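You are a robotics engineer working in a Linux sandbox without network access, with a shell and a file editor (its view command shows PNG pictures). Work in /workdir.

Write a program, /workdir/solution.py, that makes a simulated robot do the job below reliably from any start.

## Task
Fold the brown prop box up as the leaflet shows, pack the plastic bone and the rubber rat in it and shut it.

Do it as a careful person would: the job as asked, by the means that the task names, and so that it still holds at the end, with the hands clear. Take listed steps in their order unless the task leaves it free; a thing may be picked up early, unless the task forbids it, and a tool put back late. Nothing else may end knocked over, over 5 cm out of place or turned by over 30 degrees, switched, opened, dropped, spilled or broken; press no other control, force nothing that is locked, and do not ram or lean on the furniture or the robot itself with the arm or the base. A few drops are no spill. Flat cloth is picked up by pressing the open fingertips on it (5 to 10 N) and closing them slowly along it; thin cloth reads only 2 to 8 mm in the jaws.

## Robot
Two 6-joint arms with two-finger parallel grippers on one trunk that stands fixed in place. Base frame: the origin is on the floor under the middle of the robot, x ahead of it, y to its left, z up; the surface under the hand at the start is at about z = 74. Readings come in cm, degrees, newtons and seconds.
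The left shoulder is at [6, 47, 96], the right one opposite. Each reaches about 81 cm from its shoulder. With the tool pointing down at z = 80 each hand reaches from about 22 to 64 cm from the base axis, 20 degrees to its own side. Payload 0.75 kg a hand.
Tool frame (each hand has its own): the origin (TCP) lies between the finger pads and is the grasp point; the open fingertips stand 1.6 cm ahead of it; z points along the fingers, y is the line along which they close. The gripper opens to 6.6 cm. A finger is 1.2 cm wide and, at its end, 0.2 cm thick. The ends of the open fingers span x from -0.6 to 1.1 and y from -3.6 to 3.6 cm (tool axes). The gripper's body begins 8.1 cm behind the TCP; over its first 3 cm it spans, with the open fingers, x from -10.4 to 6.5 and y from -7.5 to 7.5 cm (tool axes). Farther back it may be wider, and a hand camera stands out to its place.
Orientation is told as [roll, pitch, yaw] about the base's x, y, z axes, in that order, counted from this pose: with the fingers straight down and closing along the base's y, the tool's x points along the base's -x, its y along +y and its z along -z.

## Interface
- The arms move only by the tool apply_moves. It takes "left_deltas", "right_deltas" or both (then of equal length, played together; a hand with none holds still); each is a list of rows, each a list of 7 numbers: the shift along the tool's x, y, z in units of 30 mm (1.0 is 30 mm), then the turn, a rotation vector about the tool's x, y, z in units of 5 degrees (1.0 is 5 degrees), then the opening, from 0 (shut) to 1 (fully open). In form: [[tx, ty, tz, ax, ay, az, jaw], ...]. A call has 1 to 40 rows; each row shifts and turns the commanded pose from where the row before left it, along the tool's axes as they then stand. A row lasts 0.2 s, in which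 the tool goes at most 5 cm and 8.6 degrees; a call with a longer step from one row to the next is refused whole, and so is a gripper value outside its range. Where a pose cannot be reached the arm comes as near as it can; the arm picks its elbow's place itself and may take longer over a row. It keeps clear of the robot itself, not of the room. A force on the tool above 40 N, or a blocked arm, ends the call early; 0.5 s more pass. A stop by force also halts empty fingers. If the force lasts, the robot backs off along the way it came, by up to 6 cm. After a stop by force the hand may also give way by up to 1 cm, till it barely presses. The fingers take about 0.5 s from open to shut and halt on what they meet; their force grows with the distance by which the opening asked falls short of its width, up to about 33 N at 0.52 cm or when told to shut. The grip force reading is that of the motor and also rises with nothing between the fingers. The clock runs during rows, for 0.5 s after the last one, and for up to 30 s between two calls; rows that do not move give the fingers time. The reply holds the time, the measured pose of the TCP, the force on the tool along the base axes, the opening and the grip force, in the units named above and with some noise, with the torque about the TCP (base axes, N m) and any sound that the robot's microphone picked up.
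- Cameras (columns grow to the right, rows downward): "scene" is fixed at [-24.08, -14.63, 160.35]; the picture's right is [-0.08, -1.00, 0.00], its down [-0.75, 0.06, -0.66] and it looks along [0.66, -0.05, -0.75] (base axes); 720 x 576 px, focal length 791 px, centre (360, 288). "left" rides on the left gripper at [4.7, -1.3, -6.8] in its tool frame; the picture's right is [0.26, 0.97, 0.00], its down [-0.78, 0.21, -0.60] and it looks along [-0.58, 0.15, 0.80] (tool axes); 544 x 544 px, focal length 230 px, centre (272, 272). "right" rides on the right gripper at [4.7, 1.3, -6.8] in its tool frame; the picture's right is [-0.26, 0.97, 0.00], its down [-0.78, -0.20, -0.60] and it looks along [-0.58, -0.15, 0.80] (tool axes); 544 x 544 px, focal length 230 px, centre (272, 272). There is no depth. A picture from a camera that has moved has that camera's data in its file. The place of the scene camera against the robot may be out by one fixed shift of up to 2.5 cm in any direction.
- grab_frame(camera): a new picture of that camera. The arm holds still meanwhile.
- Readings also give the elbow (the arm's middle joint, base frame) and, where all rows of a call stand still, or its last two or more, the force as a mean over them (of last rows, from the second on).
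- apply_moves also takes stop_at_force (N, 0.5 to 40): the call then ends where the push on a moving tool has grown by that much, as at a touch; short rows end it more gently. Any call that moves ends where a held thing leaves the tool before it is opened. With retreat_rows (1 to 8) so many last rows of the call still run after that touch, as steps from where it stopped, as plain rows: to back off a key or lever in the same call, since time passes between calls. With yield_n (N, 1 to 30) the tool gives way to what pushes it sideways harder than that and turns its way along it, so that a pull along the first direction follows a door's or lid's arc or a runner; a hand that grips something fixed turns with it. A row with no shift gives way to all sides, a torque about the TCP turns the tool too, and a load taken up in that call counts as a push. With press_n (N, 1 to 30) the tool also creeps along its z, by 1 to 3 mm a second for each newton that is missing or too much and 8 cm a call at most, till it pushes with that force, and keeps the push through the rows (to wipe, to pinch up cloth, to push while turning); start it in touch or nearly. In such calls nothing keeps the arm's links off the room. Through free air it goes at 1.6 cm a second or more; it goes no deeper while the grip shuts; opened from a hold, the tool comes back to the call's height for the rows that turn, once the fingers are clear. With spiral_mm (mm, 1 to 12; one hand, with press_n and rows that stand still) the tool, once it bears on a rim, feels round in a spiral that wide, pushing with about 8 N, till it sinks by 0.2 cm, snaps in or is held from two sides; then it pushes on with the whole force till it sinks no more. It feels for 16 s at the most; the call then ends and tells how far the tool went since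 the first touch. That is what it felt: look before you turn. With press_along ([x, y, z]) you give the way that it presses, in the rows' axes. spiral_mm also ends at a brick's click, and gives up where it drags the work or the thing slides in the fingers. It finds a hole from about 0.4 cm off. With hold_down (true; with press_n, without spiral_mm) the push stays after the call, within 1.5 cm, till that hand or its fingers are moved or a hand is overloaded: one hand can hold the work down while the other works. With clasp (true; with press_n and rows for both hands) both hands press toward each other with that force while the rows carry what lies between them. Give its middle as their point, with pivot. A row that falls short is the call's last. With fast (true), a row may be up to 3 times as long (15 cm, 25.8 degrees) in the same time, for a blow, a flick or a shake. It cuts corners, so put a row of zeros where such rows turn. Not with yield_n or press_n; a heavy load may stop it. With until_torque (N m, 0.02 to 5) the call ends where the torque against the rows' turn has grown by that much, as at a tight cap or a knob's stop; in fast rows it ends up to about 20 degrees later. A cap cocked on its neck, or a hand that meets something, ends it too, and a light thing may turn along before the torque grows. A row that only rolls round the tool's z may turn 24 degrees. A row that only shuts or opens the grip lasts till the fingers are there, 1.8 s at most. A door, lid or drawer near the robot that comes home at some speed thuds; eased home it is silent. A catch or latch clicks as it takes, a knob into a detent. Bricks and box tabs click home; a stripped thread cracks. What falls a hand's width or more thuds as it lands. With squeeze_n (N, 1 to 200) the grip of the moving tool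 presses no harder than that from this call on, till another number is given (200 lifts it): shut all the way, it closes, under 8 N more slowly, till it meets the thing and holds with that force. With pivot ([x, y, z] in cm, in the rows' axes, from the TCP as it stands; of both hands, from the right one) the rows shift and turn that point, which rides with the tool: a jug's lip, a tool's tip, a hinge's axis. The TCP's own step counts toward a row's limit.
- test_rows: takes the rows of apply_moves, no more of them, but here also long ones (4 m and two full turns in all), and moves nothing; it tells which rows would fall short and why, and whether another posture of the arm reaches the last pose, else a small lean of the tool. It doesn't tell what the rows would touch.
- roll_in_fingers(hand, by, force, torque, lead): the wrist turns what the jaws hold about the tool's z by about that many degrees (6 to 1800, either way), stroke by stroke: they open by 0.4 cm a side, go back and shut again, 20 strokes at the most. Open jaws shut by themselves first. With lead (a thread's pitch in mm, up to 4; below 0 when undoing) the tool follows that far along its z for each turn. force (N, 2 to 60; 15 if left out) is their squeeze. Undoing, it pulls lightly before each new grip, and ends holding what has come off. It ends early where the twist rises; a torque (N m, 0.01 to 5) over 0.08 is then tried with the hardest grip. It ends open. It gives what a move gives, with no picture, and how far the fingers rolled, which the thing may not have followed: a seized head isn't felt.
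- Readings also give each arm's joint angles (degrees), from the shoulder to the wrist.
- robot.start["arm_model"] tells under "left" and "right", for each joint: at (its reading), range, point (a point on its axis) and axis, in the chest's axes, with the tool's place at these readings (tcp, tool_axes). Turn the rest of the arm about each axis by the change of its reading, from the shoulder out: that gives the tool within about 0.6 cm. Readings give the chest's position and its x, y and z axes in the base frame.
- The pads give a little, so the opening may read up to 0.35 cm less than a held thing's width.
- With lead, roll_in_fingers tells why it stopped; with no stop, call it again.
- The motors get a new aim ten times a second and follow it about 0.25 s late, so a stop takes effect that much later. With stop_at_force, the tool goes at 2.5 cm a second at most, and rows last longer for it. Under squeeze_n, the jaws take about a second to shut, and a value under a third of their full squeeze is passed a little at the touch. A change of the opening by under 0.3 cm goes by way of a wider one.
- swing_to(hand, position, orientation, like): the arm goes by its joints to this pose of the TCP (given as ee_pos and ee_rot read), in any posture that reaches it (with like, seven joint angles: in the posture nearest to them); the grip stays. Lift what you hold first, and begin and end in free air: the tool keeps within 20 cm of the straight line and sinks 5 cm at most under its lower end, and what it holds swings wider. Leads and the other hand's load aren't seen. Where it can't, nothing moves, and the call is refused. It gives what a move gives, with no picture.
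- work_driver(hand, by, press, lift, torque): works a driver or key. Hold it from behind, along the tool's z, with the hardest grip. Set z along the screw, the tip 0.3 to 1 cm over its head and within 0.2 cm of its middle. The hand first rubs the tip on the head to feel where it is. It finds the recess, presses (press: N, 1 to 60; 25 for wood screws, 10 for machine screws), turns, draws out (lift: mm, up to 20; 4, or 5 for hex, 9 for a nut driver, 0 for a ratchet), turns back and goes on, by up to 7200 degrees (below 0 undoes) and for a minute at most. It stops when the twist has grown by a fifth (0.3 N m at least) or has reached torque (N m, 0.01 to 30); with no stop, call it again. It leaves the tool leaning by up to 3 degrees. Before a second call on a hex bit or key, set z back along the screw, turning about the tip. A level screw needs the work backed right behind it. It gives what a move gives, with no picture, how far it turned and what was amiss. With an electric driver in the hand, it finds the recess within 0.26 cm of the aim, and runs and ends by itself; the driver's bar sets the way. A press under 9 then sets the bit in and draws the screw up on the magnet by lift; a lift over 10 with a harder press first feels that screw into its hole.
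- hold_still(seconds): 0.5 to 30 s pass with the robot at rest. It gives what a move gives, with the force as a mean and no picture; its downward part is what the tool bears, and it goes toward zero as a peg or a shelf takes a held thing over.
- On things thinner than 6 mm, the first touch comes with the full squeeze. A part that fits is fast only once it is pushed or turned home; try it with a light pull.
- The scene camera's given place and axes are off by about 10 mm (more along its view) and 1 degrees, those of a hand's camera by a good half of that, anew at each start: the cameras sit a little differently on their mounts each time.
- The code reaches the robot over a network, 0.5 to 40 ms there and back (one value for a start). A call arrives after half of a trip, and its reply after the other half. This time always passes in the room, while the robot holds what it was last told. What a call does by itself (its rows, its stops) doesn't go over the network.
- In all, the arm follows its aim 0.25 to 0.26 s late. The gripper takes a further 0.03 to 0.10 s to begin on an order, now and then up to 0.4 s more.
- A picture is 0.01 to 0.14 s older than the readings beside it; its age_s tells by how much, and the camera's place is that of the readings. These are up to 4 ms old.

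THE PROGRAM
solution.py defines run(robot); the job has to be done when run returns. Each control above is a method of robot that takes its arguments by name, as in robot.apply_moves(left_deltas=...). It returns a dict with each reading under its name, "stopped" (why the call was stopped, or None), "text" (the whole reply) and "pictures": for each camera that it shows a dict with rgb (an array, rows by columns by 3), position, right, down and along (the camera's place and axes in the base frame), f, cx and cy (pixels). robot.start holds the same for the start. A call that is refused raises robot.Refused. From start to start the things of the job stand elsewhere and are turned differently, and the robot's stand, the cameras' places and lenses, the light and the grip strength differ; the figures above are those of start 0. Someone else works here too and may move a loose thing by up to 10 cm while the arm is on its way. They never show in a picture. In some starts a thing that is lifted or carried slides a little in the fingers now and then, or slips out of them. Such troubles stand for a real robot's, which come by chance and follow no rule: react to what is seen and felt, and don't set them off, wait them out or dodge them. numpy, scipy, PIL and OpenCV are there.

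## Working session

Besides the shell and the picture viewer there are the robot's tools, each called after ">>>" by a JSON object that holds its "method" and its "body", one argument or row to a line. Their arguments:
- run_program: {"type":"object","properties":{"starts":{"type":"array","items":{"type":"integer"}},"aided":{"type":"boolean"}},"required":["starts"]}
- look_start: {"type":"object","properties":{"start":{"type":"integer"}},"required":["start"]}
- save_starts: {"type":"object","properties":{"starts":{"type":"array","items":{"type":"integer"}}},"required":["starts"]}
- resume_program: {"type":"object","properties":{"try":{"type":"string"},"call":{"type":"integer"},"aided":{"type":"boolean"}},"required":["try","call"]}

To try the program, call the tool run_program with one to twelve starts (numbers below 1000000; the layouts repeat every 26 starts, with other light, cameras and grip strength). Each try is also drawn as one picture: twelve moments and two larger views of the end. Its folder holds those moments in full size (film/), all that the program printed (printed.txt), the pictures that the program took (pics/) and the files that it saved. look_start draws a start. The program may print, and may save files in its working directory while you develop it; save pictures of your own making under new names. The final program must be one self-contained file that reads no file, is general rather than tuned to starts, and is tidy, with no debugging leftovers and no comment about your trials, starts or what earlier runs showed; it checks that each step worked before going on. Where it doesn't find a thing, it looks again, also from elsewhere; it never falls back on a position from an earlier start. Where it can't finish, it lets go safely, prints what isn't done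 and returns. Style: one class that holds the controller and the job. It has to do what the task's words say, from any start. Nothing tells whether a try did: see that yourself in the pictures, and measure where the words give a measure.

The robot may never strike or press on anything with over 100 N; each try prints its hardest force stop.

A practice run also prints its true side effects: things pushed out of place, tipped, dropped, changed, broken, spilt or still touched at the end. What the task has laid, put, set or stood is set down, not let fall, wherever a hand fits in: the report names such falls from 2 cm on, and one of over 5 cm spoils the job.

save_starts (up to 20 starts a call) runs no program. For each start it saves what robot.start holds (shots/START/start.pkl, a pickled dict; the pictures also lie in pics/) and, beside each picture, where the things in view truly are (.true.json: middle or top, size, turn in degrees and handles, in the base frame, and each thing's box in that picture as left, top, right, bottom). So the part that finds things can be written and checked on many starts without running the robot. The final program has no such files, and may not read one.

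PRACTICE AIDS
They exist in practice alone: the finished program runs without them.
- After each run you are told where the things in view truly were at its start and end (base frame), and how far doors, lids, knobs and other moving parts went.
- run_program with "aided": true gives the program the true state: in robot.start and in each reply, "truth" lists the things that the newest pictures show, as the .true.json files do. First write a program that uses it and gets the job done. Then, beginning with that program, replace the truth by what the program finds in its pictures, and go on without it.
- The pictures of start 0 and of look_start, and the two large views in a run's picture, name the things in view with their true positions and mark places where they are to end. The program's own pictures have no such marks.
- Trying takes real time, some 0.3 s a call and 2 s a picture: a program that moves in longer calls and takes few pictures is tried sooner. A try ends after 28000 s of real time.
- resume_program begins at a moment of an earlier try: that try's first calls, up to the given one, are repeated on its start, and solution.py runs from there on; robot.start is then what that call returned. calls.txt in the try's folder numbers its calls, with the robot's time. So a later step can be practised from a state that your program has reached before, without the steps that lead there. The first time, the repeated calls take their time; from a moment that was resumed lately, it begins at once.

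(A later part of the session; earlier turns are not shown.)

View /workdir/v/a.png

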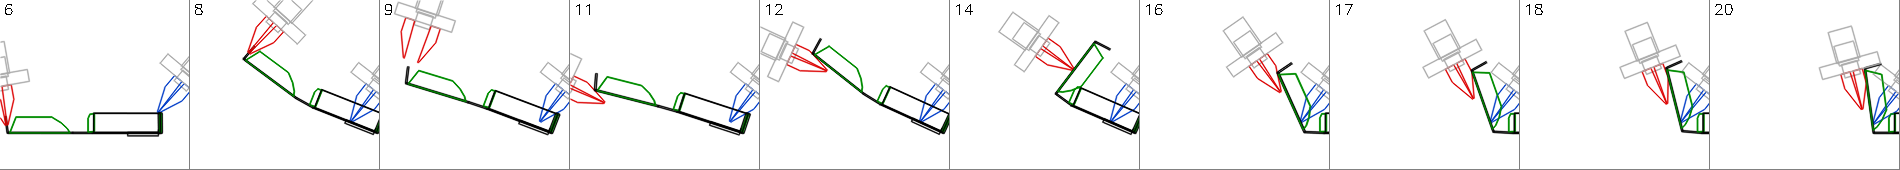

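```bash
cd /workdir && cat dev/ops4.py; grep -h "ear" runs/025_start15/log.txt | cut -c1-260 | tail -8; grep -n "def aim" -A3 dev/*.py | head; cat dev/ops7.py
```

```text
def grid(n):
    P=np.array(PANELS[n][3]); G=np.mgrid[P[:,0].min():P[:,0].max():.15,P[:,1].min():P[:,1].max():.15].reshape(2,-1).T
    G=G[[cv2.pointPolygonTest(P.astype(np.float32),tuple(map(float,g)),False)>=0 for g in G]]
    G=np.vstack([G]+[np.linspace(P[i-1],P[i],60) for i in range(len(P))]); return np.vstack([np.c_[G,0*G[:,0]+z] for z in(-.15,.15)])
GRID={n:grid(n) for n in PANELS}
def cloud(names,ang):
    T=panel_frames(ang); return np.vstack([GRID[n]@T[n][0].T+T[n][1] for n in names])
def touch(P,c,up,pts):
    Q=(pts-P)@np.array([np.cross(up,c),c,up]).T; out=np.maximum(-Q[:,2],abs(Q[:,0])-.6-.39*Q[:,2]).clip(0,None)
    return (Q[:,1]-.07*Q[:,2]-4*out).max()
def ear_way(sx,sy,nm,rho,th,flip,lam,D,roll=4.5):
    S=A(sx,sy,1); P=A(8.15,8.33,0)+rho*A(*cs_(90+th),0); D=np.array(D)
    def way(e,z=.2,F=0,n=None,extra=0):
        az=e+np.interp(e,D[:,0],D[:,1]); w=5
        for i in range(2):
            c,lf,up=(RZ(az)@RY(-max(roll,np.degrees(.25/max(w,2))))@RX(-lam)).T*S
            w=touch(S*P+UP*(.3+.6*abs(lf[2])),c,up,cloud([nm],{nm:e,nm.split()[0]+' side':88}))
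        w=np.clip(w+extra,0,6.59)
        return Way(S*P+UP*(z+.6*abs(lf[2]))+c*w/2,aim(-up,c*flip),F=(0,0,-F),jaw=w/6.59,pt=A(.25,0,1.65),n=n)
    return way
STG=[dict(rho=4.8,th=80,D=[(0,25),(70,8)],lam=(0,10,-10,20)),dict(rho=4.6,th=152,D=[(33,22),(60,32),(100,25),(145,5)],lam=(20,10,27))]
def ear(b,h,sx,sy,F=9,hold=5,stg=STG,ends=(74,148),marks=3):
    b.sync(); nm='left' if sx>0 else 'right'; name=f"{nm} {'front' if sy>0 else 'back'} ear"; e0=b.ang(name); X=3
    plans=[]
    for fl in(1,-1):
        p=[]
        for g,(a,c) in zip(stg,((0,ends[0]),(33,ends[1]))):
            p.append(max([(min(10,score(b,h,[w(a,6,extra=X)]+[w(x) for x in np.linspace(a,c,5)]))-i*.5,w) for i,lam in enumerate(g['lam']) for w in [ear_way(sx,sy,name,g['rho'],g['th'],fl,lam,g['D'])]],key=lambda x:x[0]))
        plans.append((min(x[0] for x in p),[x[1] for x in p]))
    sc,ws=max(plans,key=lambda x:x[0]); w=ws[0]
    b.swing(**{h:w(e0,9,extra=X)},tag='-'); b.pic(h); b.sync(); out=f'ear {name} {sc:.0f}'
    M(b,h,[w(e0,6,extra=X),w(e0,1.2,extra=X)])
    for w,e1 in zip(ws,ends):
        e0=b.ang(name); out+=f' | {e0:.0f}'
        M(b,h,[w(e0,1.2,extra=X),w(e0,F=3,n=3,extra=X),w(e0,F=F,n=3,extra=X)])
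        for part in np.array_split(np.linspace(e0,e1,int((e1-e0)/6)),marks):
            M(b,h,[w(a,F=F) for a in part],squeeze_n=15,learn=0); out+=f" {part[-1]:.0f}:{b.ang(name):.0f}/{b.ang(nm+' side'):.0f}{st(b,h)[-7:].split(')')[-1]}{b.angles().split(' B')[1]}"
        if hold and e1>100: rest(b,hold)
        r=.6*(e1-14)-4
        M(b,h,[w(a,F=F*.7) for a in np.linspace(e1,r,5)]+[w(r,F=F/2,extra=1,n=2),w(r,1.2,n=3,extra=1)],learn=0); b.sync()
    M(b,h,w(r,8,extra=1))
    b.say(f'#{b.calls}',out,'->',b.ang(name),b.angles())
dev/est0.py:38:def aim(z,y):
dev/est0.py-39-    z=unit(z); y=unit(y-z*(z@y)); return np.array([np.cross(y,z),y,z]).T
dev/est0.py-40-def lean(az,tilt): return A(np.sin(np.radians(tilt))*np.cos(np.radians(az)),np.sin(np.radians(tilt))*np.sin(np.radians(az)),-np.cos(np.radians(tilt)))
dev/est0.py-41-class Cal(Bot):
--
dev/lib2.py:12:    def aimed(s,h,q,sg,F):
dev/lib2.py-13-        p,R,ax,pt=fk(h,q); g=grav(h,q)-6.5
dev/lib2.py-14-        fr=FR+[0,.1*g,0,0,0,0]
dev/lib2.py-15-        if F.any():
def BW(b,p,R,**k):
    o,F=b.E.box(); return Way(F.T@(A(*p)-o),F.T@R,**k)
def carry(b,h,name,to,yaw_to):
    t=b.T[name]; c=A(*t['centre'][:2],74); c2=A(*to,74); cand=[]; dy=(yaw_to-t['yaw']+90)%180-90
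    for fl in(0,180):
        for lam in(-30,-15,0,15,30):
            for phi in(-24,-12,0,12,24):
                R=RZ(t['yaw']+fl)@RX(phi)@RY(lam)@R0; z=.55+abs(cs_(phi)[1])*1.6+.6*abs(cs_(lam)[1])
                W=lambda p,dz,R,j,z=z:BW(b,p+UP*(z+dz),R,jaw=j,pt=A(.25,0,1.65)); R2=RZ(dy)@R
                ws=[W(c,9,R,.55),W(c,0,R,.55),W(c,0,R,0),W(c,8,R,0),W(c2,8,R2,0),W(c2,0,R2,0),W(c2,0,R2,.55),W(c2,9,R2,.55)]
                cand.append((min(5,score(b,h,ws))-.04*abs(phi)-.02*abs(lam),ws))
    sc,ws=max(cand,key=lambda x:x[0]); b.swing(**{h:ws[0]},tag=f'carry {sc:.0f}'); M(b,h,ws[1]); ws[2].n=6; M(b,h,ws[2],squeeze_n=15,tag='grip'); M(b,h,ws[3:6],step=3); ws[6].n=4; M(b,h,ws[6:],tag='put')
def roll(b,k=.9,FH=25,ph=40,X0=0):
    b.sync(); h='left'; t0=b.ang('roll')
    def mk(fl,lam):
        def way(y,z,phi,w=6.59,cmd=None,F=(0,0),n=None):
            c=A(0,-cs_(phi)[0],cs_(phi)[1]); up=A(0,cs_(phi)[1],cs_(phi)[0]); l=lam; up=up*cs_(l)[0]-A(cs_(l)[1],0,0)
            return Way(A(X0,y,z+.6*cs_(l)[1]*cs_(phi)[0])+c*w/2,aim(-up,c*fl),F=(0,*F),jaw=np.clip((w if cmd is None else cmd)/6.59,0,1),pt=A(.25,0,1.65),n=n)
        return way
    KEY=lambda w:[w(18,6,ph),w(15,.3,ph),w(8.8,3.5,ph),w(8.8,3.6,34,6),w(8.8,3.6,15,4),w(8.8,2,0,1),w(8.8,9,0,3)]
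    sc,w=max([(min(8,score(b,h,KEY(w)))-lam*.1,w) for fl in(-1,) for lam in(0,6,12) for w in[mk(fl,lam)]],key=lambda x:x[0])
    W=holder(b,'right',(0,-4,0),KEY(w),tilts=(15,22,28)); hold(b,'right',W,FH); b.sync()
    def on(f,**kw):
        H=A(8.67,.15)+.15*cs_(f-90); p=H+5.6*cs_(f)-np.interp(f,[8,30,90-ph],[.8,.9,1.3])*cs_(90-ph) if f<90-ph else H+np.interp(f,[50,90],[4.3,4])*cs_(f)
        return w(p[0]+b.shift()[1],max(p[1],.2),ph,F=k*min(f,18)/4.5*cs_(f+90)+[-2*(f<45),0],**kw)
    b.swing(left=w(18,9,ph),tag=f'roll {sc:.0f}'); b.pic(h); b.sync()
    M(b,h,[w(17.5,5,ph),w(16,1,ph)]); M(b,h,[w(15.3,.2,ph,F=(0,-1.5),n=3),w(14.3,.2,ph,F=(-1,-1.5),n=3),w(13.6,.2,ph,F=(-3,0),n=3)],tag='plough',learn=0)
    for f in(14,22,32,44,58,72,82,88): M(b,h,on(f,n=3),tag=f'f{f}',learn=.7)
    rest(b,5); b.pic('scene'); b.store(); d=b.shift()
    def vee(t,phi,l=3.4,sq=0,dy=0,F=3,n=2):
        wt=np.interp(t,[90,155,180],[8,15,65]); T=panel_frames({'front wall':90,'wall top':wt,'inner wall':t-wt})['inner wall']; q=(T[0]@[0,14.24+l,-.15]+T[1])[1:]
        ww=min(6.59,(8.82-q[0])/cs_(phi)[0]); z=min(4.2,q[1]-ww*cs_(phi)[1])
        return w(8.95+d[1]+dy,z,phi,ww,ww-sq,F=(-F,0),n=n)
    for t,p in((t0-15,ph),(t0,30),(105,20),(120,18),(135,18),(150,18),(160,18)): M(b,h,vee(t,p),squeeze_n=33,tag=f'vee{t:.0f}',learn=.7)
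    b.store(); unhold(b,'right',W); b.swing(right=ik('right',PARK['right'],rot([0,0,0])),tag='free')
    M(b,h,[vee(t,p,sq=s,dy=dy,F=0) for t,p,s,dy in((160,12,0,2),(162,6,.1,4),(164,0,.1,6))],tag='vee164',learn=.7)
    for t,s in((170,.2),(175,.4),(180,.6),(180,1)): M(b,h,vee(t,0,sq=s,dy=6,F=0,n=3),tag=f'vee{t}',learn=0); b.say(st(b,h),b.ang('wall top'),b.ang('inner wall'),b.ang('front wall'))
    rest(b,6); b.store()
    y=14.82+d[1]; M(b,h,[w(y,2.2,0,1,0,n=3),w(y+1.5,2.2,0,4,n=4),w(y+1.5,9,0,4)],tag='open'); b.pic('left'); b.say(b.angles(True))
def turn_to(b,x,y,yaw):
    """drag by the lid end, then by the base"""
    for k in range(2):
        b.sync(); o,F=b.E.box(); tgt=lambda p:(A(x,y,74)+RZ(yaw)@A(*p,0)-o-F@A(*p,0))[:2]
        if abs((b.E.x[-1]-yaw+180)%360-180)>6:
            p=(0,-27); d=(RZ((yaw-b.E.x[-1]+180)%360-180)@F@A(0,-27-2,0)-F@A(0,-27-2,0))[:2]; shove(b,'right',p,d); o,F=b.E.box()
        if np.linalg.norm(o[:2]-[x,y])>1.2: shove(b,'right',(0,-5),A(x,y)-o[:2])
```

```bash
cd /workdir; ls; ls dev; cat m2.sh; wc -l dev/*.py | tail -60
```

```text
__pycache__
ang.sh
dev
fake.py
geo.py
leaf.py
lg.sh
m2.sh
maps.py
mk.sh
outline.py
pics
r1.py
r2.py
r3.py
r4.py
r5.py
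r6.py
r7.py
rec.py
rep.py
runs
shots
solution.py
start0
t.py
t1.py
t10.py
t11.py
t12.py
t13.py
t14.py
t15.py
t16.py
t17.py
t2.py
t3.py
t4.py
t5.py
t6.py
t7.py
t8.py
t9.py
v
ctl2.py
e1.py
e10.py
e11.py
e12.py
e13.py
e14.py
e15.py
e16.py
e17.py
e18.py
e19.py
e2.py
e20.py
e21.py
e22.py
e23.py
e24.py
e25.py
e26.py
e27.py
e28.py
e29.py
e3.py
e30.py
e4.py
e5.py
e6.py
e7.py
e8.py
e9.py
est0.py
fit0.py
lib0.py
lib1.py
lib2.py
model.py
ops.py
ops10.py
ops11.py
ops12.py
ops13.py
ops14.py
ops15.py
ops16.py
ops17.py
ops2.py
ops3.py
ops4.py
ops5.py
ops6.py
ops7.py
ops8.py
ops9.py
#!/bin/sh
./mk.sh dev/ctl2.py dev/ops3.py dev/ops4.py dev/ops5.py dev/ops6.py dev/ops7.py dev/ops9.py dev/ops10.py dev/ops12.py dev/ops13.py dev/ops14.py "$@"
    51 dev/ctl2.py
    18 dev/e1.py
    36 dev/e10.py
    19 dev/e11.py
    17 dev/e12.py
    41 dev/e13.py
    27 dev/e14.py
    18 dev/e15.py
     7 dev/e16.py
     7 dev/e17.py
    11 dev/e18.py
     9 dev/e19.py
    13 dev/e2.py
    13 dev/e20.py
     6 dev/e21.py
    17 dev/e22.py
     7 dev/e23.py
     9 dev/e24.py
    10 dev/e25.py
     6 dev/e26.py
    22 dev/e27.py
    11 dev/e28.py
    19 dev/e29.py
    21 dev/e3.py
    10 dev/e30.py
    22 dev/e4.py
    27 dev/e5.py
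    29 dev/e6.py
    27 dev/e7.py
    37 dev/e8.py
     8 dev/e9.py
    82 dev/est0.py
    71 dev/fit0.py
    48 dev/lib0.py
    86 dev/lib1.py
   111 dev/lib2.py
    43 dev/model.py
    59 dev/ops.py
    87 dev/ops10.py
    27 dev/ops11.py
    67 dev/ops12.py
    26 dev/ops13.py
    40 dev/ops14.py
    45 dev/ops15.py
    47 dev/ops16.py
    32 dev/ops17.py
    21 dev/ops2.py
    73 dev/ops3.py
    42 dev/ops4.py
    57 dev/ops5.py
    36 dev/ops6.py
    46 dev/ops7.py
    46 dev/ops8.py
    50 dev/ops9.py
  1817 total
```

```bash
cd /workdir; cat dev/lib1.py dev/model.py
```

```text
import numpy as np, pickle, time, cv2, os
from scipy.spatial.transform import Rotation as Rot
np.set_printoptions(precision=2,suppress=True,linewidth=170)
R0=np.diag([-1.,1,-1]); CT=np.array([[0,0,1],[0,1,0],[-1,0,0.]])
def rot(rpy): return Rot.from_euler('xyz',rpy,degrees=True).as_matrix()@R0
def rpy(R): return Rot.from_matrix(R@R0).as_euler('xyz',degrees=True)
def RV(v): return cv2.Rodrigues(np.radians(np.array(v,float)))[0]
def VR(R): return np.degrees(Rot.from_matrix(R).as_rotvec())
def A(*a): return np.array(a,float)
def unit(v): v=np.array(v,float); return v/np.linalg.norm(v)
def RX(a): return RV([a,0,0])
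def RY(a): return RV([0,a,0])
def RZ(a): return RV([0,0,a])
SG={'left':-1,'right':1}; L1,L2,L3,EL=30.59,30.0,19.97,78.69
LIM=np.array([[-175,175],[-104,70],[2,178],[-175,175],[-105,126],[-175,175.]])
def shoulder(h): return A(6,-47*SG[h],96.01)
def fk(h,q):
    Ra=RZ(q[0]); e=shoulder(h)+L1*(Ra@RY(q[1]-EL))[:,0]; Rf=Ra@RY(q[1]+q[2]-90); w=e+L2*Rf[:,0]
    R4=Rf@RX(q[3]); R5=R4@RY(q[4]); R=R5@RX(q[5])@CT
    return w+L3*R[:,2],R,np.array([[0,0,1],Ra[:,1],Ra[:,1],Rf[:,0],R4[:,1],R5[:,0]]),np.array([shoulder(h),shoulder(h),e,w,w,w])
def ik(h,p,R,near=None):
    d=p-L3*R[:,2]-shoulder(h); r=np.linalg.norm(d)
    if r>L1+L2-.02: return None
    el=np.degrees(np.arcsin(d[2]/r)+np.arccos((L1**2+r*r-L2**2)/(2*L1*r))); bend=np.degrees(np.arccos((r*r-L1**2-L2**2)/(2*L1*L2)))
    q=A(np.degrees(np.arctan2(d[1],d[0])),EL-el,bend+90-EL,0,0,0)
    M=(RZ(q[0])@RY(q[1]+q[2]-90)).T@R@CT.T
    q[3:]=np.degrees([np.arctan2(M[1,0],-M[2,0]),np.arccos(np.clip(M[0,0],-1,1)),np.arctan2(M[0,1],M[0,2])])
    if near is not None:
        alt=q*[1,1,1,1,-1,1]+[0,0,0,180,0,180]
        c=[near+(x-near+180)%360-180 for x in (q,alt)]
        q=min(c,key=lambda x:abs(x-near).sum())
    return q
def margin(q): return -99 if q is None else min((q-LIM[:,0]).min(),(LIM[:,1]-q).min())
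def readq(h,r):
    s=SG[h]; q=np.array(r[h+'_joint angles'])[[0,1,3,4,5,6]]*[s,1,1,s,1,s]
    k=ik(h,np.array(r[h+'_ee_pos']),rot(r[h+'_ee_rot']),q)
    return q if k is None or abs(k-q).max()>3 else k
STD=('clock','ee_pos','ee_rot','force','torque','grip_width','grip_force','joint angles','elbow','chest position','chest axes','mean force')
class Bot:
    def __init__(s,robot):
        s.r=robot; s.last=robot.start; s.log=[]; s.T={}; s.out=open('log.txt','w'); s.calls=0
        s.q={h:readq(h,s.last) for h in SG}
        s.cmd={h:s.meas(h) for h in SG}
        s.jaw={h:min(1,s.last[h+'_grip_width']/6.59) for h in SG}
        s.note(robot.start)
    def say(s,*a): print(*a,file=s.out,flush=True)
    def note(s,r):
        for t in r.get('truth',[]): s.T[t['name'].replace('brown prop box ','')]=t
    def meas(s,h): return np.array(s.last[h+'_ee_pos']),rot(s.last[h+'_ee_rot'])
    def rows(s,h,wps,jaw,step,rstep):
        p0,Ra=s.cmd[h]; rows=[]
        for p,R in wps:
            p=np.array(p,float); rv=VR(Ra.T@R)
            n=int(max(1,np.ceil(np.linalg.norm(p-p0)/step-1e-6),np.ceil(np.linalg.norm(rv)/rstep-1e-6)))
            for i in range(n):
                rows.append([float(x) for x in list(Ra.T@(p-p0)/n/3)+list(rv/n/5)+[jaw]])
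                Ra=Ra@RV(rv/n)
                q=ik(h,p0+(p-p0)*(i+1)/n,Ra,s.q[h])
                if margin(q)<1: s.say('UNREACHABLE',h,p,q)
                else: s.q[h]=q
            p0=p;Ra=R
        s.cmd[h]=(p0,Ra)
        return rows
    def path(s,h,wps,jaw=None,step=3,rstep=8,quiet=False,**kw):
        if jaw is not None: s.jaw[h]=jaw
        rows=s.rows(h,wps,s.jaw[h],step,rstep)
        for i in range(0,len(rows),40):
            r=s.r.apply_moves(**{h+'_deltas':rows[i:i+40]},**kw); s.last=r; s.note(r); s.calls+=1
            if r['stopped']: break
        p,R=s.meas(h)
        extra=[l for l in r['text'].split('\n') if l.split(':')[0].replace('left_','').replace('right_','') not in STD and 'allow a turn' not in l]
        if not quiet or extra: s.say(f"#{s.calls} {r['clock']:.1f}",h[0],'cmd',s.cmd[h][0],'err',p-s.cmd[h][0],VR(R@s.cmd[h][1].T).round(1),'F',r[h+'_force'],extra or '')
        if r['stopped'] or 'out of reach' in r['text']: s.cmd[h]=(p,R); s.q[h]=readq(h,r)
        return r
    def go(s,h,p,R=None,**kw): return s.path(h,[(p,s.cmd[h][1] if R is None else R)],**kw)
    def travel(s,h,p,R,zmin=None,**kw):
        q0=s.q[h]; q1=ik(h,p,R); n=int(abs(q1-q0).max()/5)+1
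        wps=[fk(h,q0+(q1-q0)*(i+1)/n)[:2] for i in range(n)]
        return s.path(h,wps,**kw)
    def pic(s,cam,tag=''):
        r=s.r.grab_frame(camera=cam); s.note(r); s.calls+=1
        s.log.append(dict(tag=tag,cam=cam,pic=r['pictures'][cam],read={k:v for k,v in s.last.items() if k not in('pictures','text','truth')},truth=dict(s.T),cmd=dict(s.cmd)))
        return r['pictures'][cam]
    def save(s): pickle.dump(s.log,open('log.pkl','wb'))
    def frame(s):
        b=s.T['brown prop box']; return A(*b['centre'][:2],74),RZ(b['yaw']+180)
import numpy as np, cv2
from scipy.spatial.transform import Rotation as Rot
def RV(v): return Rot.from_rotvec(np.radians(v)).as_matrix()
def VR(R): return np.degrees(Rot.from_matrix(R).as_rotvec())
def A(*a): return np.array(a,float)
def mirror(p): return [(-x,y) for x,y in p][::-1]
SIDE=[(8.15,-8.32),(13.05,-8.32),(13.05,8.33),(8.15,8.33)]
FEAR=[(8.42,8.33),(12.92,8.33),(12.92,11.9),(11.9,14.28),(8.42,14.28)]
BEAR=[(8.42,-8.32),(8.42,-14.0),(11.9,-14.0),(12.92,-12.0),(12.92,-8.32)]
WING=[(7.7,-14.3),(7.7,-29.3),(11.68,-27.75),(11.68,-18.85),(10.25,-16.5),(8.75,-14.9)]
PANELS={
 'base':(None,None,None,[(-8.15,-8.65),(8.15,-8.65),(8.15,8.67),(-8.15,8.67)]),
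 'left side':('base',(8.15,0),(0,-1),SIDE),
 'right side':('base',(-8.15,0),(0,1),mirror(SIDE)),
 'left front ear':('left side',(0,8.33),(1,0),FEAR),
 'right front ear':('right side',(0,8.33),(1,0),mirror(FEAR)),
 'left back ear':('left side',(0,-8.32),(-1,0),BEAR),
 'right back ear':('right side',(0,-8.32),(-1,0),mirror(BEAR)),
 'front wall':('base',(0,8.67),(1,0),[(-8.15,8.67),(8.15,8.67),(8.15,13.56),(-8.15,13.56)]),
 'wall top':('front wall',(0,13.56),(1,0),[(-7.85,13.56),(7.85,13.56),(7.85,14.24),(-7.85,14.24)]),
 'inner wall':('wall top',(0,14.24),(1,0),[(-7.85,14.24),(7.85,14.24),(7.66,18.82),(6.1,18.82),(6.1,19.1),(2.85,19.1),(2.85,18.82),(-2.85,18.82),(-2.85,19.1),(-6.1,19.1),(-6.1,18.82),(-7.66,18.82)]),
 'back wall':('base',(0,-8.65),(-1,0),[(-8.15,-13.55),(8.15,-13.55),(8.15,-8.65),(-8.15,-8.65)]),
 'lid':('back wall',(0,-13.55),(-1,0),[(-7.7,-29.84),(7.7,-29.84),(7.7,-13.55),(-7.7,-13.55)]),
 'left lid wing':('lid',(7.7,0),(0,-1),WING),
 'right lid wing':('lid',(-7.7,0),(0,1),mirror(WING)),
 'lid flap':('lid',(0,-29.84),(-1,0),[(-5.95,-33.95),(5.95,-33.95),(6.96,-29.84),(-6.96,-29.84)]),
}
def panel_frames(ang):
    T={'base':(np.eye(3),A(0,0,0.15))}
    for n,(par,piv,ax,_) in PANELS.items():
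        if par:
            R,t=T[par]; Q=RV(A(*ax,0)*ang.get(n,0)); p=A(*piv,0)
            T[n]=(R@Q,t+R@(p-Q@p))
    return T
def draw(rgb,Rc,c,o,F,ang,f=230.1,cx=272,cy=272,col=(0,255,0),s=1):
    T=panel_frames(ang)
    for n,(par,piv,ax,poly) in PANELS.items():
        R,t=T[n]; P=np.array([(x,y,.15) for x,y in poly]); P=np.concatenate([np.linspace(P[i],P[(i+1)%len(P)],12) for i in range(len(P))])
        Q=((P@R.T+t)@F.T+o-c)@Rc.T
        ok=Q[:,2]>1; uv=((Q[:,:2]/np.maximum(Q[:,2:],1)*f+[cx,cy])*s-.5)
        for i in range(len(P)-1):
            if ok[i] and ok[i+1]: cv2.line(rgb,tuple((uv[i]*16).astype(int).tolist()),tuple((uv[i+1]*16).astype(int).tolist()),col,1,cv2.LINE_AA,4)
    return rgb
```

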